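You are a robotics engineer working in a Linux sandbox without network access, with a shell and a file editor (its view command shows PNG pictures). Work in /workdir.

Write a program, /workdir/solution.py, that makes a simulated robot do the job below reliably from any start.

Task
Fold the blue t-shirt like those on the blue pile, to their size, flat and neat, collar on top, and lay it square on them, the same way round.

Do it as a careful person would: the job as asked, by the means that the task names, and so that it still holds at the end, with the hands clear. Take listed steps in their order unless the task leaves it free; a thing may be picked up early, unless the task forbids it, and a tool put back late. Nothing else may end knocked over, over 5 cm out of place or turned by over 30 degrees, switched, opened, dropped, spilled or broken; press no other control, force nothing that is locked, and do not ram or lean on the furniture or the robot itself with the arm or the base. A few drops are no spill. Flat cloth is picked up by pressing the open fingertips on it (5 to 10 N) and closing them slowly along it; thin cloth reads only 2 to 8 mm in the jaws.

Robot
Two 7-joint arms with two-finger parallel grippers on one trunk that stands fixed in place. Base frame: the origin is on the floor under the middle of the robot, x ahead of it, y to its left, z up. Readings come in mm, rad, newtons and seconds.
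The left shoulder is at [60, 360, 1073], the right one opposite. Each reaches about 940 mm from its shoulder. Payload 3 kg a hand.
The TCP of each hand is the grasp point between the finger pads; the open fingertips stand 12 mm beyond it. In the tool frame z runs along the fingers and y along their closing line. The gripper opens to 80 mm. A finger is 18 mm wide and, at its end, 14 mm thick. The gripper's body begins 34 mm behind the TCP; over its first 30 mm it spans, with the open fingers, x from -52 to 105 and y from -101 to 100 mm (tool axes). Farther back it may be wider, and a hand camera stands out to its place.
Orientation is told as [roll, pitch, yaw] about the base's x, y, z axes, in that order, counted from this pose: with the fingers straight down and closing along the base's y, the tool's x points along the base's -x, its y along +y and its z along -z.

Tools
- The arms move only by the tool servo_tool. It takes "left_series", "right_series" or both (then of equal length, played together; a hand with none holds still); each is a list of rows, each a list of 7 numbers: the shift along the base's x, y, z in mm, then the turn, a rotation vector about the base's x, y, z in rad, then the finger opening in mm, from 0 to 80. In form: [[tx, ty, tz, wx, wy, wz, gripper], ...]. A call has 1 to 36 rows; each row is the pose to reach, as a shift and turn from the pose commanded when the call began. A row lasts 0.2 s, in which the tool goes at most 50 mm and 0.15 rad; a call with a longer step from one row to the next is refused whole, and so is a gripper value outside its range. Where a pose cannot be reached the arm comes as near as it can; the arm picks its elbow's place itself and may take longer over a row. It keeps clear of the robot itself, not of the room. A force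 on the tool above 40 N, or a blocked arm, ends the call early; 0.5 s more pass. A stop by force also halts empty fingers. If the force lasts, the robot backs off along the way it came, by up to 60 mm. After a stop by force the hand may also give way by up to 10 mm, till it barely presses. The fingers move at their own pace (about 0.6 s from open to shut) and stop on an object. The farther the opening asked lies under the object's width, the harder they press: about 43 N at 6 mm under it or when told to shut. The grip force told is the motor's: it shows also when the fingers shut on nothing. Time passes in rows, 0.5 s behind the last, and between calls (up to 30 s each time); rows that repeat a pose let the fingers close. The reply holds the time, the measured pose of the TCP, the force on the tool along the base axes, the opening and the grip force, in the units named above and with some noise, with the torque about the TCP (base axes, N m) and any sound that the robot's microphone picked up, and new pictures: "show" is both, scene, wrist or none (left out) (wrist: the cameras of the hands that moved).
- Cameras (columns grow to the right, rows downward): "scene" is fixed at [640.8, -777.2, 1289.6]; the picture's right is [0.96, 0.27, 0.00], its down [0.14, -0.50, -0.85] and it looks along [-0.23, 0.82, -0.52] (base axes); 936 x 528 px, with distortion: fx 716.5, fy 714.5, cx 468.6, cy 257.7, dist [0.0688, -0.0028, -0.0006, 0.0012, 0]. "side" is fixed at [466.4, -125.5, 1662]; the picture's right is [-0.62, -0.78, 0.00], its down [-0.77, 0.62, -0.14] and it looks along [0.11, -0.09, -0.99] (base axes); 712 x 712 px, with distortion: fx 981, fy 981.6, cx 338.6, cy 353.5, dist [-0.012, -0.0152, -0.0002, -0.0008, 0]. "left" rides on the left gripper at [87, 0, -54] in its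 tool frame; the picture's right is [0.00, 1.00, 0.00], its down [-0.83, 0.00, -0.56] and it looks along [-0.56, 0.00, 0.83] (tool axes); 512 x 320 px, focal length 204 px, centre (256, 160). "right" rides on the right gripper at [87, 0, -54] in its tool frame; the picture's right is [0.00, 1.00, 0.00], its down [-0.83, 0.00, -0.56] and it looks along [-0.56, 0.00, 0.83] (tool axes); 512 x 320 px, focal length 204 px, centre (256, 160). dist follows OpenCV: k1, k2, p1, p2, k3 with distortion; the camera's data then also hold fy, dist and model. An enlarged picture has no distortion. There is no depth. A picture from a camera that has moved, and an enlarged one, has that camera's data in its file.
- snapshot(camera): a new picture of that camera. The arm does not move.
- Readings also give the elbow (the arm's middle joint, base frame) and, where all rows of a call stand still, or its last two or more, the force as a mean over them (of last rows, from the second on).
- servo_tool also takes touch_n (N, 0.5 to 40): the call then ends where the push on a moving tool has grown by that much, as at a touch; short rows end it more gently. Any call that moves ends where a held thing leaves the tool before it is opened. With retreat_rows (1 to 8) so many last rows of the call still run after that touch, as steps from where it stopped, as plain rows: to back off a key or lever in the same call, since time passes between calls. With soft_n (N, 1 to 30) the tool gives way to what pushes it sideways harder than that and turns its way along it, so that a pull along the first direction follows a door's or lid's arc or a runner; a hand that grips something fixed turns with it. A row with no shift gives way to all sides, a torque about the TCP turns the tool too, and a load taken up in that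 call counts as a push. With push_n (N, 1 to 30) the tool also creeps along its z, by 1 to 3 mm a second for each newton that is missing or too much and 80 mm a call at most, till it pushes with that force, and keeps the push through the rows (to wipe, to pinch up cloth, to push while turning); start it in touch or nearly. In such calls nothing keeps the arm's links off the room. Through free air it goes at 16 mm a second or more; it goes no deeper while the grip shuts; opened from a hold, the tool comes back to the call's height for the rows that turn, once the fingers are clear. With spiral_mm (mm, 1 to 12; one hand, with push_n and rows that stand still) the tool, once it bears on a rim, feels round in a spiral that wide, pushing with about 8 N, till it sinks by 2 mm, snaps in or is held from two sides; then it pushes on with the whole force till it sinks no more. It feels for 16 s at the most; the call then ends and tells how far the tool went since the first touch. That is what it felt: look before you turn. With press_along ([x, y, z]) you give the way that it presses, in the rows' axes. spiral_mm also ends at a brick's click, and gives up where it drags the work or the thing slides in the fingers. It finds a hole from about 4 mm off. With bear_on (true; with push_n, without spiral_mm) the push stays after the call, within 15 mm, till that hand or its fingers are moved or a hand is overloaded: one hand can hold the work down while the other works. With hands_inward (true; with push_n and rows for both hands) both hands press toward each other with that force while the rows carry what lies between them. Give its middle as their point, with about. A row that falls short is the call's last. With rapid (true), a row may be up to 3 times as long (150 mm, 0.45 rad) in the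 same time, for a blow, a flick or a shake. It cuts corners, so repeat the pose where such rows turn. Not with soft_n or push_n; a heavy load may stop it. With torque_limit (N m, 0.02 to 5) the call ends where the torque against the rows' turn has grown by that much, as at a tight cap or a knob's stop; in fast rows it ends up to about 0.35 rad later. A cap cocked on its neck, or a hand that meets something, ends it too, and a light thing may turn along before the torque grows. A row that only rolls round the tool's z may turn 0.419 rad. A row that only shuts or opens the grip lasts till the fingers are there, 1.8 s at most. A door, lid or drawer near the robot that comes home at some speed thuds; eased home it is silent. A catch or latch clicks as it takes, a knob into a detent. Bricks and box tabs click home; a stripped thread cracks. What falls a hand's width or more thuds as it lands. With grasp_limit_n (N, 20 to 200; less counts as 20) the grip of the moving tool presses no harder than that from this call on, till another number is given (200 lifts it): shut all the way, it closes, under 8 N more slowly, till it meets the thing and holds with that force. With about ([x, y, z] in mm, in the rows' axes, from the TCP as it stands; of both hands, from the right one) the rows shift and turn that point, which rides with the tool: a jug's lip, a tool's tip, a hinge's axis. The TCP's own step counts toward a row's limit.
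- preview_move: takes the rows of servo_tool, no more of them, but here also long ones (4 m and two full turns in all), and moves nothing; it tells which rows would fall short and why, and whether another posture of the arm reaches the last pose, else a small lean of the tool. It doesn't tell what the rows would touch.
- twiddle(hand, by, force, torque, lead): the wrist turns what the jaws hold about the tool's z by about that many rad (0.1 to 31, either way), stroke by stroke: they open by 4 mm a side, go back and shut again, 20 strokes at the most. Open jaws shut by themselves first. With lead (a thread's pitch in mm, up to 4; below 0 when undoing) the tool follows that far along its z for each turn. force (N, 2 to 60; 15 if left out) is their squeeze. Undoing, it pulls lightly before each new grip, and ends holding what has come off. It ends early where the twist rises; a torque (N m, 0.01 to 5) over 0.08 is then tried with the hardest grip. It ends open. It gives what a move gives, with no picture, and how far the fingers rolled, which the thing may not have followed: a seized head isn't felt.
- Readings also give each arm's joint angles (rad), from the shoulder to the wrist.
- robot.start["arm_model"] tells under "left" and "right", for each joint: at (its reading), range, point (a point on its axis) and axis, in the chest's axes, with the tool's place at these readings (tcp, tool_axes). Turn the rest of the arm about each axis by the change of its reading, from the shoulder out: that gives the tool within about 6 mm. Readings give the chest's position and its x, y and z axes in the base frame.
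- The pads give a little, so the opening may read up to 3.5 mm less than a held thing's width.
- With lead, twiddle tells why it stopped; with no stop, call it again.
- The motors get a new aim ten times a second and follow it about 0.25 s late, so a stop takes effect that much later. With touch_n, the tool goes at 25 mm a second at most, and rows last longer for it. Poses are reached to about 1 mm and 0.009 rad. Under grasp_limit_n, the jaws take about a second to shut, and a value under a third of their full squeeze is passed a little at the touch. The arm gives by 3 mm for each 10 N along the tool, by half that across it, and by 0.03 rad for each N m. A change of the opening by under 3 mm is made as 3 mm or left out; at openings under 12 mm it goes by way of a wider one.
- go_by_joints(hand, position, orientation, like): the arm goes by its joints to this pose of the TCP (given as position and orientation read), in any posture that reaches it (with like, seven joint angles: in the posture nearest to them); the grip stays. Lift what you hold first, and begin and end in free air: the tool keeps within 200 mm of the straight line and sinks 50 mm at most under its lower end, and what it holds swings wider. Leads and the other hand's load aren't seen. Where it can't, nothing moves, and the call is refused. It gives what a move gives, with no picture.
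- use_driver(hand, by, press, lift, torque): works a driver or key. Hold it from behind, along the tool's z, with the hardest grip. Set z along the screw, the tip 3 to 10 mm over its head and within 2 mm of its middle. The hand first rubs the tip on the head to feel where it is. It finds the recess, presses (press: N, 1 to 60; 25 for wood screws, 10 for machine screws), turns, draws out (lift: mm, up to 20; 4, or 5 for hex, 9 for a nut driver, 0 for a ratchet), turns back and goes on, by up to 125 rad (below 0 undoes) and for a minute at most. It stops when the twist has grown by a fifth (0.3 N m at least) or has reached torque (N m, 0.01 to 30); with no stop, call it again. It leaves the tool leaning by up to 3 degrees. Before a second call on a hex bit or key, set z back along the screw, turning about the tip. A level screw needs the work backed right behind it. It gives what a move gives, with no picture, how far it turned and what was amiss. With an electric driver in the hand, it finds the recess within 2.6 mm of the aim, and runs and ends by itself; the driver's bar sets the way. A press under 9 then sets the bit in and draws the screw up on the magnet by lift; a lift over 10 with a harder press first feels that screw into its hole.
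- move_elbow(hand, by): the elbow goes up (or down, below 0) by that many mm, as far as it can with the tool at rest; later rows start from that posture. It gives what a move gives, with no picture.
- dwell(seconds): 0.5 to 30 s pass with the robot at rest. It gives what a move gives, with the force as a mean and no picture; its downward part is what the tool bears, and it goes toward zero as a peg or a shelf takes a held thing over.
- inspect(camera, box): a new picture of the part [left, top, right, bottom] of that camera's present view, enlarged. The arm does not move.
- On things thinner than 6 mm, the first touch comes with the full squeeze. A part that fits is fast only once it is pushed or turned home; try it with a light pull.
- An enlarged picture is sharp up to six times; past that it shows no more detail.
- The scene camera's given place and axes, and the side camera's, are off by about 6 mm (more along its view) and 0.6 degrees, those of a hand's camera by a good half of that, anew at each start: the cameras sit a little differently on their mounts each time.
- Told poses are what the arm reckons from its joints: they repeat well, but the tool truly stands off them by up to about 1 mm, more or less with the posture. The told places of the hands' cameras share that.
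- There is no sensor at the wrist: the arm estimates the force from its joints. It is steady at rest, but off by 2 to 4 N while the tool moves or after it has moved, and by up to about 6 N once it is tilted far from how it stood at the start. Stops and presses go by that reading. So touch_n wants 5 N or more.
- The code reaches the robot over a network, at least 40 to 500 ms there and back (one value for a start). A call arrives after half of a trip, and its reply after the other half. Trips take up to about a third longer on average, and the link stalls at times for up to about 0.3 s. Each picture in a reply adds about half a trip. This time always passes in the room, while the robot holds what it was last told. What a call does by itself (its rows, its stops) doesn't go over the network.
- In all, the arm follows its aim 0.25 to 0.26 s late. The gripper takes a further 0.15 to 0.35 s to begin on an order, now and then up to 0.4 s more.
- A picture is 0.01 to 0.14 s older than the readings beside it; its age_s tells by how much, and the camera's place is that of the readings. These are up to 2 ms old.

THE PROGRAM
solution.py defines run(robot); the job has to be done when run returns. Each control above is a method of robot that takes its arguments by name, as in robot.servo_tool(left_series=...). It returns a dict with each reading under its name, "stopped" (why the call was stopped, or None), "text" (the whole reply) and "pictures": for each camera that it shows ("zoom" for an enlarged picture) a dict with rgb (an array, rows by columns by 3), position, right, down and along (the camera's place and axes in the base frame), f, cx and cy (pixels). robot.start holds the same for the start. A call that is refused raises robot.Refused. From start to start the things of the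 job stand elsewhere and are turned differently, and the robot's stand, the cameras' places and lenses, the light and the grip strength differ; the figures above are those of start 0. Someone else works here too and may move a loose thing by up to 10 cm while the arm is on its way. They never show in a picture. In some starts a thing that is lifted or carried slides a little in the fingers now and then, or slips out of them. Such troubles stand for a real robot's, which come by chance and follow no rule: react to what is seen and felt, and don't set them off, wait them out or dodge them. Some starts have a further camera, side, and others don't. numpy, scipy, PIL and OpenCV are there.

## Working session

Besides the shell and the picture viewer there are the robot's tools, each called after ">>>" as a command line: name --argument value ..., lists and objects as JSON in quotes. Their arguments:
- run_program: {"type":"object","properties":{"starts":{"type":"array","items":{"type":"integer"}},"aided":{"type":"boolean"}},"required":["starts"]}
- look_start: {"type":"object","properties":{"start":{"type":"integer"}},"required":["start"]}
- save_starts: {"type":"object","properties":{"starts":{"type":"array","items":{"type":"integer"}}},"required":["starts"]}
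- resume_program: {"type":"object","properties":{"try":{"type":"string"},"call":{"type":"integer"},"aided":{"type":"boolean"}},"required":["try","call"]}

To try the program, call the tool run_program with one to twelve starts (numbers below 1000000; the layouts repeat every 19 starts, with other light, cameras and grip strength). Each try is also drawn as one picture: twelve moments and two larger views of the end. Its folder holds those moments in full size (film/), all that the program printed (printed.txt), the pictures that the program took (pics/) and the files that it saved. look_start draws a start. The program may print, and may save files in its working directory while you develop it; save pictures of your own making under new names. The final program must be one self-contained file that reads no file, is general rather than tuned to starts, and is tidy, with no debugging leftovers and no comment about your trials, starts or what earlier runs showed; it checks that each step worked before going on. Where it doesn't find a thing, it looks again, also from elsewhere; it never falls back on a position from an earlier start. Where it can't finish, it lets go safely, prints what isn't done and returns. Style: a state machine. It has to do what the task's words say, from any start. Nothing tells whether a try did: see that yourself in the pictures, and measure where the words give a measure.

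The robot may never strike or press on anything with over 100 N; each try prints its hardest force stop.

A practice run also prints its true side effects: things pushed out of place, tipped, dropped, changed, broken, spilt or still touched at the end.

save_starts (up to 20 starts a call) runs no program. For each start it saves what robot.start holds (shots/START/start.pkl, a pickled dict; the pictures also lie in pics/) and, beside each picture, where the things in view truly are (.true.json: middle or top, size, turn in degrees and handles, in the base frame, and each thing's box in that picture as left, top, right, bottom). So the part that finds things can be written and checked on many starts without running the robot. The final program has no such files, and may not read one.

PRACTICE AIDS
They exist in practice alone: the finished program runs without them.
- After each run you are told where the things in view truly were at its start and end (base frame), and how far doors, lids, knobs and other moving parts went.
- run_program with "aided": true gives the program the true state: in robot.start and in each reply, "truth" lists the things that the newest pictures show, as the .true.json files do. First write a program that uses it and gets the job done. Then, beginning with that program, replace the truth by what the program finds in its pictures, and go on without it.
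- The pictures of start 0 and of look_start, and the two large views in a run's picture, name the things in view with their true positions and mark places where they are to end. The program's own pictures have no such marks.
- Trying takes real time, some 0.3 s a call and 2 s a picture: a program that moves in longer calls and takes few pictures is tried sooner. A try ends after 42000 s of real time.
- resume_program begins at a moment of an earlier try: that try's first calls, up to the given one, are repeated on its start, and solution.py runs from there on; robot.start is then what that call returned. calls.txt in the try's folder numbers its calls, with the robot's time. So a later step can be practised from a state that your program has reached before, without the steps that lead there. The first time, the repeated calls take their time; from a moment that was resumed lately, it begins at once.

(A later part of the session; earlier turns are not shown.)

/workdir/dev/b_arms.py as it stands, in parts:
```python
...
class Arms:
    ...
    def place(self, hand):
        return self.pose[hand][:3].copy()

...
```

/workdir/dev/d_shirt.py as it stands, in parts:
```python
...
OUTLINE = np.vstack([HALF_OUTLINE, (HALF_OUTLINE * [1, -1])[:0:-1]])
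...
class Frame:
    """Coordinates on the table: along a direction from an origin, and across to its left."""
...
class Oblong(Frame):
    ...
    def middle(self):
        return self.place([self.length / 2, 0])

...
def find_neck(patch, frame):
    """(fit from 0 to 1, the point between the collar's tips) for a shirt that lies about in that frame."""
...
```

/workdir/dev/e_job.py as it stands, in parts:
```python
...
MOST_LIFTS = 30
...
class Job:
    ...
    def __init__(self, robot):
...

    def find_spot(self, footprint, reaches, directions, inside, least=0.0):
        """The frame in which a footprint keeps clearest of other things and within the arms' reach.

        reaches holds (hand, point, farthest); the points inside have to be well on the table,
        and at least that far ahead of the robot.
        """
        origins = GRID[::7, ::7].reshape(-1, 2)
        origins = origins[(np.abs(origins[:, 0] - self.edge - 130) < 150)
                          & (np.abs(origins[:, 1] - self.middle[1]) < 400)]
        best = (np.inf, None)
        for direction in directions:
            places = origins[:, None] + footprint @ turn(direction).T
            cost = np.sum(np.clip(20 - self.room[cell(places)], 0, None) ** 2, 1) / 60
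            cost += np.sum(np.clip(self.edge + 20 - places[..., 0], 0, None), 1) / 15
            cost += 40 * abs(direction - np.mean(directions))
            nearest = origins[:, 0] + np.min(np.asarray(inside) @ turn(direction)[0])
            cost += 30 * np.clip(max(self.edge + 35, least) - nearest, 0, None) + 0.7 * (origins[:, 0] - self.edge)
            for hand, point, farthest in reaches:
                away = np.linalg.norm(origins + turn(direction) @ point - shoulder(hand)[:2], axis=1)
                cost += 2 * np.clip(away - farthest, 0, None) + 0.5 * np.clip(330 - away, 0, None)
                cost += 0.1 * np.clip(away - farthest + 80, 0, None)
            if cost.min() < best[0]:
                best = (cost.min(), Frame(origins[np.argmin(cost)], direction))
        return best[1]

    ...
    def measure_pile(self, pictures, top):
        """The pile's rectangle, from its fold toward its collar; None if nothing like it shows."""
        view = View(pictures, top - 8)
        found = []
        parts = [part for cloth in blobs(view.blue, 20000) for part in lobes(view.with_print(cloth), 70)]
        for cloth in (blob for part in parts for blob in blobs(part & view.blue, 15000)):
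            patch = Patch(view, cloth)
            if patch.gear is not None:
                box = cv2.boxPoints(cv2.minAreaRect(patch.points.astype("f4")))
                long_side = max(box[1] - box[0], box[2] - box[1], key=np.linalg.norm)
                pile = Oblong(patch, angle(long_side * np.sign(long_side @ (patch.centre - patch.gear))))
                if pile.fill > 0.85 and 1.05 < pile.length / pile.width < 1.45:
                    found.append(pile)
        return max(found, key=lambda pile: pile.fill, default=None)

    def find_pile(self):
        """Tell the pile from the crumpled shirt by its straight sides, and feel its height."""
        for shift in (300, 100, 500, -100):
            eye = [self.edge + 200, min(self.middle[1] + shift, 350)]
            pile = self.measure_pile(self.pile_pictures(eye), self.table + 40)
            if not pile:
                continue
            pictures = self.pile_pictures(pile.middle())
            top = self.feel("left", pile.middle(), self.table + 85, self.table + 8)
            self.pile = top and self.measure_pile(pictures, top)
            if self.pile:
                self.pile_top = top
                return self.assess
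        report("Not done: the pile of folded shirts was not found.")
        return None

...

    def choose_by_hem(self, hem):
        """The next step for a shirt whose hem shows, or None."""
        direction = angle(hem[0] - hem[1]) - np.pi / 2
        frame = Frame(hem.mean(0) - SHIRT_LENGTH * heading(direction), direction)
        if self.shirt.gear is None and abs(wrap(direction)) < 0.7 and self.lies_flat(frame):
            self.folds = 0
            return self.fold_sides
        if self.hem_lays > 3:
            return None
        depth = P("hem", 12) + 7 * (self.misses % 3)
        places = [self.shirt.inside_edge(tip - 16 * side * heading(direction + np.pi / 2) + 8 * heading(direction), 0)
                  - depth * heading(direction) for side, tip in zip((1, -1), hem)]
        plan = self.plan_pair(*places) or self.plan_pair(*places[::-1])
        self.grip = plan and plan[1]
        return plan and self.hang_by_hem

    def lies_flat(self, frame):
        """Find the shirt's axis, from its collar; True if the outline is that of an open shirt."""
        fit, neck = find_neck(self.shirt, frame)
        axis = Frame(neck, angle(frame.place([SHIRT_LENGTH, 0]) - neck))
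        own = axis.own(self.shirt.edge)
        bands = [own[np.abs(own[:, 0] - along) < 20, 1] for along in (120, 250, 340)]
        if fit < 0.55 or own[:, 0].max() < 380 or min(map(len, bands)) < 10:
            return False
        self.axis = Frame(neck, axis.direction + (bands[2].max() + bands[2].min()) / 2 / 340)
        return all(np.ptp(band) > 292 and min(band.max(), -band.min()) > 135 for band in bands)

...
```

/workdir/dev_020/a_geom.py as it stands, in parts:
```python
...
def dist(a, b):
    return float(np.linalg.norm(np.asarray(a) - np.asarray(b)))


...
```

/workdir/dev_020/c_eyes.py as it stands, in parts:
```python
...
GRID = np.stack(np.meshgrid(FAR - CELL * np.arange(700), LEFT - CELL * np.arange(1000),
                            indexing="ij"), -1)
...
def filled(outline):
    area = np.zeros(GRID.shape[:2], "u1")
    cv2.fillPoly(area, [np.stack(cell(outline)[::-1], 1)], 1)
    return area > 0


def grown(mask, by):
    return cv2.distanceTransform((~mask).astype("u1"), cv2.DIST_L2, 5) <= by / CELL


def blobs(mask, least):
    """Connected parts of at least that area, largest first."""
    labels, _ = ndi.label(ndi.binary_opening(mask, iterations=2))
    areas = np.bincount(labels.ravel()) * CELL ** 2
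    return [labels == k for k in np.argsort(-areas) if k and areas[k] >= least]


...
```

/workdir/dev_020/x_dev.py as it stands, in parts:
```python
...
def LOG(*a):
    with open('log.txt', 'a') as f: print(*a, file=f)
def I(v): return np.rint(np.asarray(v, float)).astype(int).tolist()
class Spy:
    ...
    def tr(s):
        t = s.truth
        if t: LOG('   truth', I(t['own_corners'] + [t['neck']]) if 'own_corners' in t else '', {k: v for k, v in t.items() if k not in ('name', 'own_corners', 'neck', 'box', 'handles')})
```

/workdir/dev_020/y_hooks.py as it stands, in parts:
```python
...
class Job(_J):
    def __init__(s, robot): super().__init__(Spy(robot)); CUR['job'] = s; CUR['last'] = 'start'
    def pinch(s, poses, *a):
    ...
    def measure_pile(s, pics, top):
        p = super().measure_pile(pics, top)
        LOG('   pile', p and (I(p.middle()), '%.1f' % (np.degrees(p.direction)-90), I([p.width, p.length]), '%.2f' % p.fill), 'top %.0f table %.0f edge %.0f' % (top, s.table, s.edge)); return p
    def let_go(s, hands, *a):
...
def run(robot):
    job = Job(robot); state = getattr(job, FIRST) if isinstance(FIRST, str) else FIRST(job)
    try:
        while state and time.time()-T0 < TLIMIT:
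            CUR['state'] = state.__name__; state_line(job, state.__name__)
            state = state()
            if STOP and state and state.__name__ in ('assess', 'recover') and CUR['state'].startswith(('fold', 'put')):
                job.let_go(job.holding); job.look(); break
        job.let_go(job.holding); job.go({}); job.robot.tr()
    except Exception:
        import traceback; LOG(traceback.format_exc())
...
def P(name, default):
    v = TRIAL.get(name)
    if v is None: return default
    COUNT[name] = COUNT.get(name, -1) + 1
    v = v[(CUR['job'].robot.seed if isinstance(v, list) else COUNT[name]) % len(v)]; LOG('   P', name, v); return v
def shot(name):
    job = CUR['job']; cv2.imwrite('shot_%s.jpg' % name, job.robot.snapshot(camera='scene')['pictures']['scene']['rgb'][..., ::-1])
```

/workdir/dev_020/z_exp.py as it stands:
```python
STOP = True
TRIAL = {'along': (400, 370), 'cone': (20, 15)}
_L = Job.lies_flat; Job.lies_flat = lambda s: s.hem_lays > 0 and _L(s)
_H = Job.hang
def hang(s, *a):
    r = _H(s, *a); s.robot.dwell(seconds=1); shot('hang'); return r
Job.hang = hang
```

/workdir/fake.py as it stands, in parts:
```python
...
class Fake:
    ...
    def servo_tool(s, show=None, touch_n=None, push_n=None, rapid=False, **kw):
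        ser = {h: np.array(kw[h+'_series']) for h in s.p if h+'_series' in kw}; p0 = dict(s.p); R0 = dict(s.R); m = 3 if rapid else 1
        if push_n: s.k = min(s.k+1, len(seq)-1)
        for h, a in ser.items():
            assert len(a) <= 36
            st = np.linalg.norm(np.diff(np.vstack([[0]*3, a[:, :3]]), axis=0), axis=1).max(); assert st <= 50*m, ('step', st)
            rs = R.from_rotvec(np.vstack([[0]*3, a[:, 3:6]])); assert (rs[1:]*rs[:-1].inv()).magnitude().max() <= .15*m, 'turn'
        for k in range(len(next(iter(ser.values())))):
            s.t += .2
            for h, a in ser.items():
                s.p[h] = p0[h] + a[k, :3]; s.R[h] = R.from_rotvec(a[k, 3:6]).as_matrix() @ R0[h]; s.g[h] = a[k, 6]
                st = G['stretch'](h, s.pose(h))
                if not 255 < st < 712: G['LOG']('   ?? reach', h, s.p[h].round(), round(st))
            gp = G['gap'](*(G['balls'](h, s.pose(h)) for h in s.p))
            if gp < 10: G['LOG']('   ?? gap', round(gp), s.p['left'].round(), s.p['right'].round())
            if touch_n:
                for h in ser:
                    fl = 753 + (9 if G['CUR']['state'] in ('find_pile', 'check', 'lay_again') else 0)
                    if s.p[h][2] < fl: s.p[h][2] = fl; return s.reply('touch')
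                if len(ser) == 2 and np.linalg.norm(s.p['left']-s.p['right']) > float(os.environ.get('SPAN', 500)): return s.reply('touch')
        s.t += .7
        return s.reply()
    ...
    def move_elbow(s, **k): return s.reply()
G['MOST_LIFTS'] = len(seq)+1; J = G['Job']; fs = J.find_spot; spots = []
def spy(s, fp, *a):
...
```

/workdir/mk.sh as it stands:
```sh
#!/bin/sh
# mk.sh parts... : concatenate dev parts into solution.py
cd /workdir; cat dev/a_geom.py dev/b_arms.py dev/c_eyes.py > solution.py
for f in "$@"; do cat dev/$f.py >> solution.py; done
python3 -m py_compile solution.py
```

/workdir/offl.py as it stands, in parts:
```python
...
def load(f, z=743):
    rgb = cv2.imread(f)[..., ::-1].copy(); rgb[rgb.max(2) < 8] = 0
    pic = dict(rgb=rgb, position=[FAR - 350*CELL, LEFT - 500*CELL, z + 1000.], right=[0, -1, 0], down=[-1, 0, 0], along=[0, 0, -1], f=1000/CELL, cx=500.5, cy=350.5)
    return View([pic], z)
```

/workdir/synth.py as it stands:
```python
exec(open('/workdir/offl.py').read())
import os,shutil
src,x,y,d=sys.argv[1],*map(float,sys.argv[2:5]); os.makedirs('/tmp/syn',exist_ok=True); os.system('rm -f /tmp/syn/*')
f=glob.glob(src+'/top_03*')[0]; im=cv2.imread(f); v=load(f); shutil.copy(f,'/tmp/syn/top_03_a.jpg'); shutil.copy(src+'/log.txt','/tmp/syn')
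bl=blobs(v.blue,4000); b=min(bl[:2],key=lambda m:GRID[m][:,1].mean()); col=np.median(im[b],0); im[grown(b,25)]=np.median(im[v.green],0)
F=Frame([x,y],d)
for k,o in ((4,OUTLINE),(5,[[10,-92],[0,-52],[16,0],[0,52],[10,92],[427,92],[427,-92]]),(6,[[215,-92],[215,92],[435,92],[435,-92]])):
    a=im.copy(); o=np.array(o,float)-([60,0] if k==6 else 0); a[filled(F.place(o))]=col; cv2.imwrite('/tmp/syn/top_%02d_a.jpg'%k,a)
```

```bash
cd /workdir; sed -i 's/if fit < 0.55 or/if fit < 0.65 or/' dev/e_job.py; python3 - <<'E'
s=open('dev/y_hooks.py').read()
i=s.index("    def choose_by_hem"); j=s.index("    def find_spot")
s=s[:i]+'''    def lies_flat(s, frame):
        ok = super().lies_flat(frame); LOG('   flat', ok, 'fit %.2f' % find_neck(s.shirt, frame)[0], s.axis and (I(s.axis.origin), round(s.axis.direction, 2))); return ok
    def as_wide_as_pile(s, o):
        own = o.own(o.patch.edge)
        prof = [(I(own[np.abs(own[:, 0] - a) < 8, 1].max()), I(own[np.abs(own[:, 0] - a) < 8, 1].min())) for a in np.linspace(45, o.length - 20, 7)]
        LOG('   oblong L %.0f W %.0f B %.0f fill %.2f' % (o.length, o.width, o.breadth, o.fill), I(o.origin), '%.2f' % o.direction, ' '.join('%d/%d' % p for p in prof), 'gear', o.patch.gear is not None and I(o.own(o.patch.gear)))
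        return super().as_wide_as_pile(o)
    def snapshot(s, hand):
        p = super().snapshot(hand)
        if CUR['state'] == 'hang_by_hem': cv2.imwrite('face_%d_%s.jpg' % (s.robot.n, hand), p['rgb'][..., ::-1])
        return p
    def check(s):
        n = super().check(); s.robot.tr(); shot('end%d' % s.robot.n); w = CUR.get('whole'); pile = s.pile
        if w: own = pile.own(w.patch.edge); LOG('   CHECK along', I([own[:, 0].min(), own[:, 0].max() - pile.length]), 'across', I([own[:, 1].max() - pile.width / 2, -own[:, 1].min() - pile.width / 2]), 'gear', I(pile.own(w.patch.gear) - pile.own(pile.patch.gear)))
        return None if STOP else n
'''+s[j:]
s=s.replace("p = super().measure_pile(pics, top)\n","p = CUR['whole'] = super().measure_pile(pics, top)\n")
s=s.replace("if STOP and state and state.__name__ in ('assess', 'recover') and","if STOP > 1 and state and state.__name__ in ('assess', 'recover', 'begin_anew') and")
s=s.replace("LOG('   P', name, v); return v","COUNT[name] and isinstance(TRIAL[name], list) or LOG('   P', name, v); return v")
s=s.replace("    def __init__(s, robot): super().__init__(Spy(robot)); CUR['job'] = s; CUR['last'] = 'start'","    def __init__(s, robot): super().__init__(Spy(robot)); CUR['job'] = s; CUR['last'] = 'start'; CUR['state'] = ''")
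s=s.replace("    job = CUR['job']; cv2.imwrite('shot_","    job = CUR['job']; 'Fake' in str(job.robot.robot) or cv2.imwrite('shot_")
open('dev/y_hooks.py','w').write(s)
open('dev/z_exp.py','w').write('''STOP = 1; TLIMIT = 6600; MOST_LIFTS = 24
TRIAL = {'along': [360, 340, 320], 'cone': [0, 8], 'hem': [8, 8, 13, 13, 13, 8, 8], 'broad': [60], 'deep': [22, 22, 14, 14, 22]}
''')
open('synth.py','w').write('''exec(open('/workdir/offl.py').read())
import os,shutil
src,x,y,d=sys.argv[1],*map(float,sys.argv[2:5]); os.makedirs('/tmp/syn',exist_ok=True); os.system('rm -f /tmp/syn/*')
f=glob.glob(src+'/top_03*')[0]; im=cv2.imread(f); v=load(f); shutil.copy(f,'/tmp/syn/top_03_a.jpg'); shutil.copy(src+'/log.txt','/tmp/syn')
bl=blobs(v.blue,4000); b=min(bl[:2],key=lambda m:GRID[m][:,1].mean()); col=np.median(im[b],0); im[grown(b,25)]=np.median(im[v.green],0)
F=Frame([x,y],d); O=OUTLINE.copy(); O[:,1]=np.clip(O[:,1],-205,205); C=O.copy(); C[C[:,0]>400,1]*=.5
for k,o in ((4,O),(5,C),(6,[[26,-92],[0,-52],[16,0],[0,52],[26,92],[427,92],[427,-92]]),(7,[[150,-92],[150,92],[380,92],[380,-92]])):
    a=im.copy(); a[filled(F.place(o))]=col
    if k==7: a[np.linalg.norm(GRID-F.place([230,15]),axis=2)<38]=(30,170,200)
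    cv2.imwrite('/tmp/syn/top_%02d_a.jpg'%k,a)
''')
E
./mk.sh d_shirt e_job f_fold x_dev y_hooks z_exp; sed -i "s/G\['MOST_LIFTS'\] = len(seq)+1/G['MOST_LIFTS'] = len(seq)/" fake.py
python3 synth.py runs/016_start50 480 -165 0.2; python3 fake.py /tmp/syn 4 4 5 5 6 7 7 | cut -c1-220; python3 fake.py runs/016_start48 8 9 9 | cut -c1-220
```

```text
[0/0 #0] survey
[2/16 #7] find_pile
   pile ([740, 158], '-65.6', [184, 217], '0.89') top 780 table 740 edge 483
   pile ([745, 170], '-66.1', [196, 230], '0.89') top 749 table 740 edge 483
[3/32 #18] assess
   look 3 area 136 gear None None
   flat True fit 0.88 ([482, -166], np.float64(0.21))
[3/36 #22] fold_sides
   P along 340
   P cone 0
   pinch {'l': ([784, 48, 753], 3.0, [-2.9, -0.0, -0.0], 0)}
   let go {'l': ([803, -40, 769], 3.0)}
   pinch {'r': ([845, -242, 753], 3.0, [0.2, 0.2, 0.0], 0)}
   let go {'r': ([826, -153, 765], 3.0)}
   look 4 area 114 gear None None
[4/70 #38] fold_sides
   pinch {'l': ([562, 43, 753], 3.0, [-2.9, -0.0, -0.0], 0)}
   let go {'l': ([597, -125, 765], 3.0)}
   pinch {'r': ([638, -326, 753], 3.0, [0.2, 0.0, 0.0], 0)}
   let go {'r': ([604, -159, 765], 3.0)}
   look 5 area 76 gear None None
[5/106 #54] fold_sides
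[5/106 #54] fold_in_half
   oblong L 425 W 184 B 186 fill 0.98 [482, -166] 0.20 92/-92 92/-92 92/-92 93/-92 92/-92 92/-93 92/-93 gear False
   P broad 60
   pinch {'l': ([492, -88, 753], 3.0, [-1.4, 0.1, -0.3], 0), 'r': ([520, -234, 753], 3.0, [1.8, -0.1, 0.3], 0)}
   let go {'l': ([762, -32, 778], 3.0), 'r': ([792, -179, 778], 3.0)}
[5/127 #61] put_on_pile
   pile ([740, -113], '-78.6', [184, 232], '1.00') top 749 table 740 edge 483
[6/138 #77] begin_anew
[6/138 #77] assess
[7/144 #89] clear_pile
REPORT Not done: the shirt was not found.

[0/0 #0] survey
[2/16 #7] find_pile
   pile ([743, 164], '-119.3', [193, 217], '0.91') top 780 table 740 edge 440
   pile ([750, 168], '-119.3', [205, 230], '0.91') top 749 table 740 edge 440
[3/31 #18] assess
   look 3 area 106 gear None None
   flat False fit 0.09 None
   P hem 13
[3/35 #22] hang_by_hem
   pinch {'l': ([740, -34, 753], 3.0, [-1.5, 0.0, -0.0], 0), 'r': ([759, -303, 753], 3.0, [1.6, -0.0, 0.0], 0)}
   spot [426, -156] 0.00
[4/56 #30] lay_sideways
   spot [625, -62] -1.47
[4/70 #33] assess
   let go {'l': ([766, -47, 765], 3.0), 'r': ([484, -76, 765], 3.0)}
   look 4 area 142 gear [578, -185] None
[5/78 #38] spread
   pinch {'l': ([514, 21, 753], 3.0, [-0.8, 0.0, -0.0], 0), 'r': ([841, -310, 753], 3.0, [2.3, -0.0, 0.0], 0)}
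   spot [478, -166] 0.00
   spot [478, -166] 0.00
[5/99 #46] assess
   let go {'l': ([490, 58, 765], 3.0), 'r': ([490, -392, 765], 3.0)}
   look 5 area 142 gear [578, -185] None
[6/105 #51] spread
   pinch {'l': ([514, 21, 753], 3.0, [-0.8, 0.0, -0.0], 0), 'r': ([841, -310, 753], 3.0, [2.3, -0.0, 0.0], 0)}
   spot [478, -166] 0.00
   spot [478, -166] 0.00
[6/127 #59] assess
   let go {'l': ([490, 58, 765], 3.0), 'r': ([490, -392, 765], 3.0)}
   look 6 area 142 gear [578, -185] None
[7/133 #64] spread
   pinch {'l': ([514, 21, 753], 3.0, [-0.8, 0.0, -0.0], 0), 'r': ([841, -310, 753], 3.0, [2.3, -0.0, 0.0], 0)}
   spot [478, -166] 0.00
   spot [478, -166] 0.00
[7/154 #72] assess
   let go {'l': ([490, 58, 765], 3.0), 'r': ([490, -392, 765], 3.0)}
REPORT Not done: the shirt could not be spread, folded and laid on the pile.
```

```bash
cd /workdir; python3 - <<'E'
p='dev/e_job.py'; s=open(p).read()
a='''                    found.append(pile)
        return max(found, key=lambda pile: pile.fill, default=None)
'''
assert a in s
s=s.replace(a,'''                    found.append(pile)
        if self.pile:
            found = [pile for pile in found if dist(pile.middle(), self.pile.middle()) < 140]
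        return max(found, key=lambda pile: pile.fill, default=None)
''')
a='''            self.pile = top and self.measure_pile(pictures, top)
            if self.pile:
                self.pile_top = top
'''
assert a in s
s=s.replace(a,'''            pile = top and self.measure_pile(pictures, top)
            if pile:
                self.pile, self.pile_top = pile, top
''')
open(p,'w').write(s)
E
./mk.sh d_shirt e_job f_fold x_dev y_hooks z_exp; sed -i "s/fl = 753 + (9 if G\['CUR'\]\['state'\] in ('find_pile', 'check', 'lay_again') else 0)/fl = 753 + (16 if G['CUR']['state'] in ('find_pile', 'check', 'lay_again') else 0)/" fake.py; python3 synth.py runs/016_start44 362 -50 0.0; python3 fake.py /tmp/syn 4 4 5 5 6 7 7 | cut -c1-220 | tail -16; python3 synth.py runs/016_start54 400 -340 0.3; python3 fake.py /tmp/syn 4 4 5 5 6 7 7 | cut -c1-220
```

```text
   oblong L 423 W 183 B 183 fill 0.99 [364, -49] -0.00 91/-92 91/-92 91/-92 92/-91 92/-91 92/-91 92/-91 gear False
   P broad 60
   pinch {'l': ([390, 24, 753], 3.0, [-1.6, -0.0, -0.3], 0), 'r': ([389, -123, 753], 3.0, [1.6, 0.0, 0.3], 0)}
   let go {'l': ([789, 25, 778], 3.0), 'r': ([789, -124, 778], 3.0)}
[5/117 #61] put_on_pile
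   pile ([583, 290], '-60.9', [191, 232], '0.90') top 756 table 740 edge 288
   look 7 area 40 gear [591, -35] None
   oblong L 224 W 180 B 180 fill 1.01 [514, -49] -0.00 90/-90 90/-90 90/-90 90/-90 90/-90 90/-90 90/-90 gear [77, 14]
   P deep 22
   pinch {'l': ([536, 19, 753], 3.0, [-1.6, -0.0, -0.3], 0), 'r': ([536, -117, 753], 3.0, [1.6, 0.0, 0.3], 0)}
   let go {'l': ([468, 306, 782], 3.0), 'r': ([536, 184, 782], 3.0)}
[6/147 #77] check
   pile ([582, 290], '-60.7', [183, 224], '0.90') top 776 table 740 edge 288
REPORT Done: the shirt lies folded on the pile.
   CHECK along [3, -5] across [-2, -1] gear [1, 0]

[0/0 #0] survey
[2/16 #7] find_pile
   pile ([538, 10], '-113.2', [186, 221], '0.91') top 780 table 740 edge 338
   pile ([539, 13], '-113.4', [195, 231], '0.91') top 756 table 740 edge 338
[3/31 #18] assess
   look 3 area 135 gear None None
   flat True fit 0.88 ([401, -338], np.float64(0.3))
[3/35 #22] fold_sides
   P along 340
   P cone 0
   pinch {'r': ([682, -98, 753], 3.0, [0.3, 0.0, 0.0], 0)}
   let go {'r': ([709, -184, 765], 3.0)}
   pinch {'r': ([769, -380, 753], 3.0, [0.3, 0.0, 0.0], 0)}
   let go {'r': ([743, -295, 765], 3.0)}
   look 4 area 114 gear None None
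[4/68 #38] fold_sides
   pinch {'r': ([462, -124, 753], 3.0, [0.3, 0.0, 0.0], 0)}
   let go {'r': ([512, -286, 765], 3.0)}
   pinch {'r': ([572, -484, 753], 3.0, [0.3, 0.0, 0.0], 0)}
   let go {'r': ([521, -318, 765], 3.0)}
   look 5 area 76 gear None None
[5/103 #54] fold_sides
[5/103 #54] fold_in_half
   oblong L 424 W 182 B 184 fill 0.98 [402, -339] 0.30 91/-92 91/-92 92/-91 91/-91 92/-92 91/-91 92/-91 gear False
   P broad 60
   pinch {'l': ([403, -262, 753], 3.0, [-1.3, 0.1, -0.3], 0), 'r': ([447, -402, 753], 3.0, [1.9, -0.1, 0.3], 0)}
   let go {'l': ([671, -179, 778], 3.0), 'r': ([715, -320, 778], 3.0)}
[5/124 #61] put_on_pile
   pile ([539, 13], '-113.2', [195, 231], '0.91') top 756 table 740 edge 338
   look 7 area 40 gear [614, -259] None
   oblong L 226 W 180 B 181 fill 1.00 [544, -297] 0.30 90/-90 90/-90 90/-90 90/-90 90/-90 90/-90 90/-90 gear [79, 15]
[6/132 #69] begin_anew
[6/132 #69] assess
   look 8 area 42 gear [615, -258] None
[6/133 #73] hang_by_corner
[6/133 #73] draw_out
   pinch {'r': ([765, -302, 753], 3.0, [2.7, -0.0, 0.0], 0)}
   spot [436, -555] 1.20
[7/151 #79] take_tail
   look 9 area 42 gear [615, -258] None
   let go {'r': ([436, -555, 800], 3.0)}
[7/159 #85] draw_out
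   pinch {'r': ([723, -165, 753], 3.0, [1.1, 0.0, 0.0], 0)}
   spot [436, -555] 1.20
[7/176 #90] take_tail
   look 10 area 42 gear [615, -258] None
[7/181 #94] spread
   pinch {'l': ([723, -165, 753], 3.0, [-4.0, 0.3, -0.3], 0)}
   spot [373, -314] 0.00
   spot [373, -314] 0.00
[8/201 #101] assess
   let go {'r': ([388, -538, 765], 3.0), 'l': ([388, -88, 765], 3.0)}
REPORT Not done: the shirt could not be spread, folded and laid on the pile.
```

>>> run_program --starts '[57,58,59,61,64,65,66,68,69,72,73,74]' --aided true

```text
start 57: the program ran to its end; ended at 438 s after 153 calls; force stops 0; side effects: none; picture: runs/021_start57/film.png
truly, at the start (base frame, mm): blue t-shirt middle [603.0, -240.0, 762.0], its own corners (two of the hem, then the upper outer ends) [[551.0, -262.0, 743.0], [607.0, -234.0, 742.0], [634.0, -303.0, 741.0], [561.0, -124.0, 742.0]], the middle of its top edge [649.0, -206.0, 742.0], 22% lying open; red pilot middle [538.0, 272.0, 758.0], turned -90.0 degrees; folded blue t-shirt middle [732.0, 40.0, 771.0], turned -88.0 degrees; folded blue t-shirt middle [742.0, 45.0, 750.0], turned -91.0 degrees; blue pilot middle [678.0, 272.0, 758.0], turned -90.0 degrees; wing thumb nut middle [608.0, 322.0, 746.0], turned -90.0 degrees; yellow cloth middle [706.0, -567.0, 761.0], its own corners [[640.0, -506.0, 741.0], [594.0, -568.0, 761.0], [812.0, -644.0, 743.0], [751.0, -455.0, 743.0]], 24% lying open; red tail fin middle [528.0, 362.0, 768.0], turned -82.0 degrees; brass sleeve middle [678.0, 332.0, 762.0], turned -90.0 degrees; wing thumb nut middle [608.0, 382.0, 746.0], turned -90.0 degrees; wooden propeller middle [744.0, 332.0, 768.0], turned -90.0 degrees; brass sleeve middle [678.0, 382.0, 762.0],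 turned -90.0 degrees
truly, at the end (base frame, mm): blue t-shirt middle [602.0, -280.0, 756.0], its own corners (two of the hem, then the upper outer ends) [[515.0, -493.0, 753.0], [627.0, -381.0, 747.0], [618.0, -100.0, 741.0], [563.0, -272.0, 741.0]], the middle of its top edge [711.0, -177.0, 743.0], 36% lying open; black engine middle [503.0, 482.0, 757.0], turned -96.0 degrees

start 58: the program ran to its end; ended at 399 s after 149 calls; force stops 0; side effects: none; picture: runs/021_start58/film.png
truly, at the start (base frame, mm): blue t-shirt middle [570.0, -127.0, 762.0], its own corners (two of the hem, then the upper outer ends) [[517.0, -144.0, 743.0], [575.0, -122.0, 742.0], [595.0, -193.0, 741.0], [542.0, -7.0, 741.0]], the middle of its top edge [621.0, -98.0, 742.0], 22% lying open; yellow cloth middle [606.0, -517.0, 761.0], its own corners [[540.0, -456.0, 741.0], [494.0, -518.0, 761.0], [712.0, -594.0, 743.0], [651.0, -405.0, 743.0]], 24% lying open; folded blue t-shirt middle [610.0, 154.0, 771.0], turned -74.0 degrees; folded blue t-shirt middle [620.0, 165.0, 750.0], turned -76.0 degrees; red pilot middle [438.0, 322.0, 758.0], turned -90.0 degrees
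truly, at the end (base frame, mm): blue t-shirt middle [586.0, 156.0, 795.0], its own corners (two of the hem, then the upper outer ends) [[661.0, 185.0, 798.0], [659.0, 96.0, 793.0], [654.0, 131.0, 792.0], [538.0, 199.0, 791.0]], the middle of its top edge [682.0, 218.0, 787.0], 30% lying open; biplane fuselage middle [568.0, 627.0, 812.0], turned -90.0 degrees; black engine middle [403.0, 532.0, 757.0], turned -96.0 degrees; yellow cloth middle [606.0, -517.0, 760.0], its own corners [[540.0, -456.0, 741.0], [494.0, -518.0, 761.0], [712.0, -594.0, 743.0], [653.0, -405.0, 743.0]], 24% lying open

start 59: the program ran to its end; ended at 419 s after 146 calls; force stops 0; side effects: none; picture: runs/021_start59/film.png
truly, at the start (base frame, mm): blue t-shirt middle [562.0, 8.0, 762.0], its own corners (two of the hem, then the upper outer ends) [[510.0, -12.0, 743.0], [567.0, 13.0, 742.0], [590.0, -56.0, 741.0], [526.0, 126.0, 742.0]], the middle of its top edge [610.0, 40.0, 742.0], 22% lying open; folded blue t-shirt middle [685.0, 255.0, 771.0], turned -111.0 degrees; folded blue t-shirt middle [694.0, 259.0, 750.0], turned -114.0 degrees; yellow cloth middle [656.0, -367.0, 761.0], its own corners [[590.0, -306.0, 741.0], [544.0, -368.0, 761.0], [762.0, -444.0, 743.0], [701.0, -255.0, 743.0]], 24% lying open; blue pilot middle [628.0, 472.0, 758.0], turned -90.0 degrees; wing strut middle [740.0, 475.0, 792.0], turned -90.0 degrees; red pilot middle [488.0, 472.0, 758.0], turned -90.0 degrees; wing strut middle [740.0, 513.0, 792.0], turned -90.0 degrees; wing thumb nut middle [558.0, 522.0, 746.0], turned -90.0 degrees; brass sleeve middle [628.0, 532.0, 762.0], turned -90.0 degrees; wooden propeller middle [694.0, 532.0, 768.0], turned -90.0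 degrees; strut block middle [718.0, 532.0, 755.0], turned -90.0 degrees; wing strut middle [740.0, 551.0, 792.0], turned -90.0 degrees
truly, at the end (base frame, mm): blue t-shirt middle [675.0, 260.0, 794.0], its own corners (two of the hem, then the upper outer ends) [[761.0, 270.0, 800.0], [758.0, 164.0, 790.0], [645.0, 253.0, 787.0], [730.0, 248.0, 789.0]], the middle of its top edge [760.0, 204.0, 795.0], 29% lying open; red tail fin middle [478.0, 562.0, 768.0], turned -82.0 degrees; black engine middle [453.0, 682.0, 757.0], turned -96.0 degrees; red pilot middle [488.0, 472.0, 758.0], turned -90.0 degrees; wing thumb nut middle [558.0, 582.0, 746.0], turned -90.0 degrees; wing thumb nut middle [558.0, 522.0, 746.0], turned -90.0 degrees; brass sleeve middle [628.0, 582.0, 762.0], turned -90.0 degrees

start 61: the program ran to its end; ended at 550 s after 182 calls; force stops 0; side effects: none; picture: runs/021_start61/film.png
truly, at the start (base frame, mm): blue t-shirt middle [628.0, -112.0, 762.0], its own corners (two of the hem, then the upper outer ends) [[592.0, -155.0, 743.0], [629.0, -105.0, 742.0], [684.0, -155.0, 741.0], [540.0, -26.0, 741.0]], the middle of its top edge [655.0, -61.0, 742.0], 22% lying open; folded blue t-shirt middle [589.0, 157.0, 771.0], turned -79.0 degrees; folded blue t-shirt middle [600.0, 169.0, 750.0], turned -81.0 degrees; yellow cloth middle [656.0, -467.0, 761.0], its own corners [[590.0, -406.0, 741.0], [544.0, -468.0, 761.0], [762.0, -544.0, 743.0], [701.0, -355.0, 743.0]], 24% lying open; wing strut middle [740.0, 375.0, 792.0], turned -90.0 degrees; blue pilot middle [628.0, 372.0, 758.0], turned -90.0 degrees; wing strut middle [740.0, 413.0, 792.0], turned -90.0 degrees; red pilot middle [488.0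, 372.0, 758.0], turned -90.0 degrees; wooden propeller middle [694.0, 432.0, 768.0], turned -90.0 degrees; brass sleeve middle [628.0, 432.0, 762.0], turned -90.0 degrees; wing thumb nut middle [558.0, 422.0, 746.0], turned -90.0 degrees; wing strut middle [740.0, 451.0, 792.0], turned -90.0 degrees; strut block middle [718.0, 432.0, 755.0], turned -90.0 degrees
truly, at the end (base frame, mm): blue t-shirt middle [523.0, -151.0, 746.0], its own corners (two of the hem, then the upper outer ends) [[693.0, -5.0, 742.0], [728.0, -316.0, 751.0], [445.0, -389.0, 751.0], [398.0, 82.0, 755.0]], the middle of its top edge [492.0, -136.0, 746.0], 71% lying open; black engine middle [453.0, 582.0, 757.0], turned -96.0 degrees; red tail fin middle [478.0, 462.0, 768.0], turned -82.0 degrees; biplane fuselage middle [618.0, 677.0, 812.0], turned -90.0 degrees

start 64: the program ran to its end; ended at 365 s after 264 calls; force stops 0; side effects: none; picture: runs/021_start64/film.png
truly, at the start (base frame, mm): blue t-shirt middle [636.0, -189.0, 762.0], its own corners (two of the hem, then the upper outer ends) [[589.0, -219.0, 743.0], [639.0, -182.0, 742.0], [677.0, -245.0, 741.0], [577.0, -81.0, 742.0]], the middle of its top edge [677.0, -147.0, 742.0], 22% lying open; red pilot middle [488.0, 272.0, 758.0], turned -90.0 degrees; folded blue t-shirt middle [703.0, 115.0, 771.0], turned -75.0 degrees; yellow cloth middle [656.0, -567.0, 761.0], its own corners [[590.0, -506.0, 741.0], [544.0, -568.0, 761.0], [762.0, -644.0, 743.0], [701.0, -455.0, 743.0]], 24% lying open; folded blue t-shirt middle [713.0, 128.0, 750.0], turned -78.0 degrees; blue pilot middle [628.0, 272.0, 758.0], turned -90.0 degrees; wing thumb nut middle [558.0, 322.0, 746.0], turned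 -90.0 degrees; red tail fin middle [478.0, 362.0, 768.0], turned -82.0 degrees; brass sleeve middle [628.0, 332.0, 762.0], turned -90.0 degrees; wing strut middle [740.0, 275.0, 792.0], turned -90.0 degrees; wooden propeller middle [694.0, 332.0, 768.0], turned -90.0 degrees; wing strut middle [740.0, 313.0, 792.0], turned -90.0 degrees; wing thumb nut middle [558.0, 382.0, 746.0], turned -90.0 degrees; brass sleeve middle [628.0, 382.0, 762.0], turned -90.0 degrees; strut block middle [718.0, 332.0, 755.0], turned -90.0 degrees
truly, at the end (base frame, mm): blue t-shirt middle [472.0, -413.0, 768.0], its own corners (two of the hem, then the upper outer ends) [[568.0, -273.0, 742.0], [506.0, -450.0, 789.0], [481.0, -451.0, 785.0], [479.0, -334.0, 741.0]], the middle of its top edge [442.0, -424.0, 815.0], 25% lying open; black engine middle [453.0, 482.0, 757.0], turned -96.0 degrees; biplane fuselage middle [618.0, 577.0, 812.0], turned -90.0 degrees

start 65: the program ran to its end; ended at 498 s after 169 calls; force stops 0; side effects: none; picture: runs/021_start65/film.png
truly, at the start (base frame, mm): blue t-shirt middle [568.0, -89.0, 762.0], its own corners (two of the hem, then the upper outer ends) [[525.0, -124.0, 743.0], [571.0, -83.0, 742.0], [616.0, -141.0, 741.0], [497.0, 11.0, 742.0]], the middle of its top edge [604.0, -44.0, 742.0], 22% lying open; folded blue t-shirt middle [525.0, 198.0, 771.0], turned -86.0 degrees; folded blue t-shirt middle [537.0, 204.0, 750.0], turned -89.0 degrees; yellow cloth middle [606.0, -417.0, 761.0], its own corners [[540.0, -356.0, 741.0], [494.0, -418.0, 761.0], [712.0, -494.0, 743.0], [651.0, -305.0, 743.0]], 24% lying open; wing strut middle [690.0, 425.0, 792.0], turned -90.0 degrees; blue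 pilot middle [578.0, 422.0, 758.0], turned -90.0 degrees; wing strut middle [690.0, 463.0, 792.0], turned -90.0 degrees; wooden propeller middle [644.0, 482.0, 768.0], turned -90.0 degrees; wing strut middle [690.0, 501.0, 792.0], turned -90.0 degrees; strut block middle [668.0, 482.0, 755.0], turned -90.0 degrees; brass sleeve middle [578.0, 482.0, 762.0], turned -90.0 degrees; red pilot middle [438.0, 422.0, 758.0], turned -90.0 degrees
truly, at the end (base frame, mm): blue t-shirt middle [580.0, -142.0, 748.0], its own corners (two of the hem, then the upper outer ends) [[776.0, -103.0, 752.0], [785.0, -223.0, 760.0], [506.0, -347.0, 747.0], [513.0, 5.0, 747.0]], the middle of its top edge [383.0, -130.0, 742.0], 71% lying open; black engine middle [403.0, 632.0, 757.0], turned -96.0 degrees; red tail fin middle [428.0, 512.0, 768.0], turned -82.0 degrees; wing thumb nut middle [508.0, 532.0, 746.0], turned -90.0 degrees; brass sleeve middle [578.0, 532.0, 762.0], turned -90.0 degrees; biplane fuselage middle [568.0, 727.0, 812.0], turned -90.0 degrees; brass sleeve middle [578.0, 482.0, 762.0], turned -90.0 degrees; wing thumb nut middle [508.0, 472.0, 746.0], turned -90.0 degrees; red pilot middle [438.0, 422.0, 758.0], turned -90.0 degrees

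start 66: the program ran to its end; ended at 476 s after 170 calls; force stops 2, the hardest at 47 N; side effects: none; picture: runs/021_start66/film.png
truly, at the start (base frame, mm): blue t-shirt middle [538.0, 11.0, 762.0], its own corners (two of the hem, then the upper outer ends) [[488.0, -14.0, 743.0], [542.0, 17.0, 742.0], [573.0, -50.0, 741.0], [490.0, 125.0, 742.0]], the middle of its top edge [583.0, 48.0, 742.0], 22% lying open; folded blue t-shirt middle [628.0, 299.0, 771.0], turned -63.0 degrees; folded blue t-shirt middle [635.0, 304.0, 750.0], turned -66.0 degrees; yellow cloth middle [605.0, -317.0, 761.0], its own corners [[540.0, -256.0, 741.0], [494.0, -318.0, 761.0], [712.0, -394.0, 743.0], [651.0, -205.0, 743.0]], 24% lying open; wing strut middle [690.0, 525.0, 792.0], turned -90.0 degrees; blue pilot middle [578.0, 522.0, 758.0], turned -90.0 degrees; wing strut middle [690.0, 563.0, 792.0], turned -90.0 degrees; wooden propeller middle [644.0, 582.0, 768.0], turned -90.0 degrees; brass sleeve middle [578.0, 582.0, 762.0], turned -90.0 degrees; wing strut middle [690.0, 601.0, 792.0], turned -90.0 degrees; strut block middle [668.0, 582.0, 755.0], turned -90.0 degrees; wing thumb nut middle [508.0, 572.0, 746.0], turned -90.0 degrees; wing strut middle [690.0, 639.0, 792.0], turned -90.0 degrees; brass sleeve middle [578.0, 632.0, 762.0], turned -90.0 degrees
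truly, at the end (base frame, mm): blue t-shirt middle [469.0, -7.0, 746.0], its own corners (two of the hem, then the upper outer ends) [[665.0, 147.0, 742.0], [661.0, -142.0, 742.0], [389.0, -255.0, 744.0], [392.0, 224.0, 746.0]], the middle of its top edge [457.0, -19.0, 746.0], 70% lying open; red tail fin middle [428.0, 612.0, 768.0], turned -82.0 degrees; red pilot middle [438.0, 522.0, 758.0], turned -90.0 degrees; wing thumb nut middle [508.0, 572.0, 746.0], turned -90.0 degrees; wing thumb nut middle [508.0, 632.0, 746.0], turned -90.0 degrees; brass sleeve middle [578.0, 582.0, 762.0], turned -90.0 degrees; brass sleeve middle [578.0, 632.0, 762.0], turned -90.0 degrees; black engine middle [403.0, 732.0, 757.0], turned -96.0 degrees; blue pilot middle [578.0, 522.0, 758.0], turned -90.0 degrees; wooden propeller middle [644.0, 582.0, 768.0], turned -90.0 degrees

start 68: the program ran to its end; ended at 418 s after 144 calls; force stops 0; side effects: none; picture: runs/021_start68/film.png
truly, at the start (base frame, mm): blue t-shirt middle [623.0, -250.0, 762.0], its own corners (two of the hem, then the upper outer ends) [[573.0, -274.0, 743.0], [627.0, -244.0, 742.0], [657.0, -312.0, 741.0], [578.0, -136.0, 742.0]], the middle of its top edge [668.0, -214.0, 742.0], 22% lying open; folded blue t-shirt middle [634.0, 96.0, 771.0], turned -94.0 degrees; folded blue t-shirt middle [644.0, 95.0, 750.0], turned -97.0 degrees; red pilot middle [538.0, 272.0, 758.0], turned -90.0 degrees; yellow cloth middle [706.0, -567.0, 761.0], its own corners [[640.0, -506.0, 741.0], [594.0, -568.0, 761.0], [812.0, -644.0, 743.0], [751.0, -455.0, 743.0]], 24% lying open; blue pilot middle [678.0, 272.0, 758.0], turned -90.0 degrees
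truly, at the end (base frame, mm): blue t-shirt middle [605.0, 113.0, 795.0], its own corners (two of the hem, then the upper outer ends) [[676.0, 143.0, 801.0], [644.0, 24.0, 803.0], [644.0, 56.0, 796.0], [604.0, 203.0, 766.0]], the middle of its top edge [725.0, 126.0, 783.0], 30% lying open; black engine middle [503.0, 482.0, 757.0], turned -96.0 degrees

start 69: the program ran to its end; ended at 440 s after 149 calls; force stops 0; side effects: none; picture: runs/021_start69/film.png
truly, at the start (base frame, mm): blue t-shirt middle [718.0, -219.0, 762.0], its own corners (two of the hem, then the upper outer ends) [[664.0, -232.0, 743.0], [723.0, -214.0, 742.0], [738.0, -286.0, 741.0], [696.0, -98.0, 742.0]], the middle of its top edge [769.0, -193.0, 742.0], 22% lying open; yellow cloth middle [756.0, -517.0, 761.0], its own corners [[690.0, -456.0, 741.0], [644.0, -518.0, 761.0], [862.0, -594.0, 743.0], [801.0, -405.0, 743.0]], 24% lying open
truly, at the end (base frame, mm): blue t-shirt middle [732.0, 145.0, 794.0], its own corners (two of the hem, then the upper outer ends) [[799.0, 209.0, 796.0], [834.0, 146.0, 789.0], [754.0, 74.0, 794.0], [685.0, 242.0, 769.0]], the middle of its top edge [827.0, 173.0, 783.0], 31% lying open; black engine middle [553.0, 532.0, 757.0], turned -96.0 degrees

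start 72: the program ran to its end; ended at 493 s after 176 calls; force stops 3, the hardest at 106 N; side effects: none; picture: runs/021_start72/film.png
truly, at the start (base frame, mm): blue t-shirt middle [469.0, 26.0, 762.0], its own corners (two of the hem, then the upper outer ends) [[428.0, -12.0, 743.0], [471.0, 33.0, 742.0], [520.0, -22.0, 741.0], [390.0, 121.0, 741.0]], the middle of its top edge [501.0, 74.0, 742.0], 22% lying open; yellow cloth middle [505.0, -317.0, 761.0], its own corners [[440.0, -256.0, 741.0], [394.0, -318.0, 761.0], [612.0, -394.0, 743.0], [551.0, -206.0, 743.0]], 24% lying open; folded blue t-shirt middle [473.0, 300.0, 771.0], turned -90.0 degrees; wing strut middle [590.0, 525.0, 792.0], turned -90.0 degrees; folded blue t-shirt middle [483.0, 303.0, 750.0], turned -93.0 degrees; wing strut middle [590.0, 563.0, 792.0], turned -90.0 degrees; wing strut middle [590.0, 601.0, 792.0], turned -90.0 degrees; wooden propeller middle [544.0, 582.0, 768.0], turned -90.0 degrees; strut block middle [568.0, 582.0, 755.0], turned -90.0 degrees; wing strut middle [590.0, 639.0, 792.0], turned -90.0 degrees
truly, at the end (base frame, mm): blue t-shirt middle [467.0, 295.0, 796.0], its own corners (two of the hem, then the upper outer ends) [[539.0, 360.0, 808.0], [524.0, 195.0, 788.0], [511.0, 266.0, 789.0], [458.0, 377.0, 792.0]], the middle of its top edge [577.0, 309.0, 785.0], 29% lying open; wing strut middle [590.0, 601.0, 792.0], turned -90.0 degrees; wooden propeller middle [544.0, 582.0, 768.0], turned -90.0 degrees; wing strut middle [590.0, 563.0, 792.0], turned -90.0 degrees; wing strut middle [590.0, 639.0, 792.0], turned -90.0 degrees; brass sleeve middle [478.0, 582.0, 762.0], turned -90.0 degrees; brass sleeve middle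 [478.0, 632.0, 762.0], turned -90.0 degrees; wing strut middle [590.0, 525.0, 792.0], turned -90.0 degrees; blue pilot middle [478.0, 522.0, 758.0], turned -90.0 degrees; wing thumb nut middle [408.0, 572.0, 746.0], turned -90.0 degrees; wing thumb nut middle [408.0, 632.0, 746.0], turned -90.0 degrees; red tail fin middle [328.0, 612.0, 768.0], turned -82.0 degrees; red pilot middle [338.0, 522.0, 758.0], turned -90.0 degrees; strut block middle [568.0, 582.0, 755.0], turned -90.0 degrees

start 73: the program ran to its end; ended at 470 s after 165 calls; force stops 1, the hardest at 40 N; side effects: none; picture: runs/021_start73/film.png
truly, at the start (base frame, mm): blue t-shirt middle [583.0, -279.0, 762.0], its own corners (two of the hem, then the upper outer ends) [[536.0, -308.0, 743.0], [586.0, -272.0, 742.0], [624.0, -336.0, 741.0], [525.0, -170.0, 742.0]], the middle of its top edge [624.0, -238.0, 742.0], 22% lying open; folded blue t-shirt middle [534.0, -9.0, 771.0], turned -112.0 degrees; folded blue t-shirt middle [544.0, -5.0, 750.0], turned -115.0 degrees; yellow cloth middle [606.0, -667.0, 761.0], its own corners [[540.0, -606.0, 741.0], [494.0, -668.0, 761.0], [712.0, -744.0, 743.0], [651.0, -555.0, 743.0]], 24% lying open; red pilot middle [438.0, 172.0, 758.0], turned -90.0 degrees; blue pilot middle [578.0, 172.0, 758.0], turned -90.0 degrees; wing strut middle [690.0, 175.0, 792.0], turned -90.0 degrees; wing thumb nut middle [508.0, 222.0, 746.0], turned -90.0 degrees; brass sleeve middle [578.0, 232.0, 762.0], turned -90.0 degrees; wing strut middle [690.0, 213.0, 792.0], turned -90.0 degrees; wooden propeller middle [644.0, 232.0, 768.0], turned -90.0 degrees; red tail fin middle [428.0, 262.0, 768.0], turned -82.0 degrees; strut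 block middle [668.0, 232.0, 755.0], turned -90.0 degrees; wing thumb nut middle [508.0, 282.0, 746.0], turned -90.0 degrees; brass sleeve middle [578.0, 282.0, 762.0], turned -90.0 degrees; wing strut middle [690.0, 251.0, 792.0], turned -90.0 degrees
truly, at the end (base frame, mm): blue t-shirt middle [415.0, -307.0, 749.0], its own corners (two of the hem, then the upper outer ends) [[422.0, -573.0, 752.0], [568.0, -417.0, 742.0], [446.0, -121.0, 741.0], [552.0, -318.0, 745.0]], the middle of its top edge [382.0, -141.0, 749.0], 48% lying open; biplane fuselage middle [568.0, 477.0, 812.0], turned -90.0 degrees; yellow cloth middle [606.0, -667.0, 761.0], its own corners [[540.0, -606.0, 741.0], [494.0, -668.0, 761.0], [712.0, -744.0, 743.0], [651.0, -555.0, 743.0]], 24% lying open

start 74: the program ran to its end; ended at 433 s after 138 calls; force stops 0; side effects: none; picture: runs/021_start74/film.png
truly, at the start (base frame, mm): blue t-shirt middle [636.0, -92.0, 762.0], its own corners (two of the hem, then the upper outer ends) [[583.0, -108.0, 743.0], [641.0, -87.0, 742.0], [660.0, -158.0, 741.0], [609.0, 28.0, 741.0]], the middle of its top edge [687.0, -64.0, 742.0], 22% lying open; folded blue t-shirt middle [743.0, 128.0, 771.0], turned -81.0 degrees; red pilot middle [538.0, 372.0, 758.0], turned -90.0 degrees; folded blue t-shirt middle [754.0, 139.0, 750.0], turned -84.0 degrees; blue pilot middle [678.0, 372.0, 758.0], turned -90.0 degrees; yellow cloth middle [706.0, -467.0, 761.0], its own corners [[640.0, -406.0, 741.0], [594.0, -468.0, 761.0], [812.0, -544.0, 743.0], [751.0, -355.0, 743.0]], 24% lying open; wing thumb nut middle [608.0, 422.0, 746.0], turned -90.0 degrees; red tail fin middle [528.0, 462.0, 768.0], turned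 -82.0 degrees; brass sleeve middle [678.0, 432.0, 762.0], turned -90.0 degrees; wing strut middle [790.0, 375.0, 792.0], turned -90.0 degrees; wooden propeller middle [744.0, 432.0, 768.0], turned -90.0 degrees
truly, at the end (base frame, mm): blue t-shirt middle [576.0, -198.0, 748.0], its own corners (two of the hem, then the upper outer ends) [[627.0, -81.0, 752.0], [708.0, -388.0, 750.0], [465.0, -350.0, 748.0], [523.0, 12.0, 741.0]], the middle of its top edge [412.0, -197.0, 727.0], 64% lying open; black engine middle [503.0, 582.0, 757.0], turned -96.0 degrees; red tail fin middle [528.0, 462.0, 768.0], turned -82.0 degrees
```

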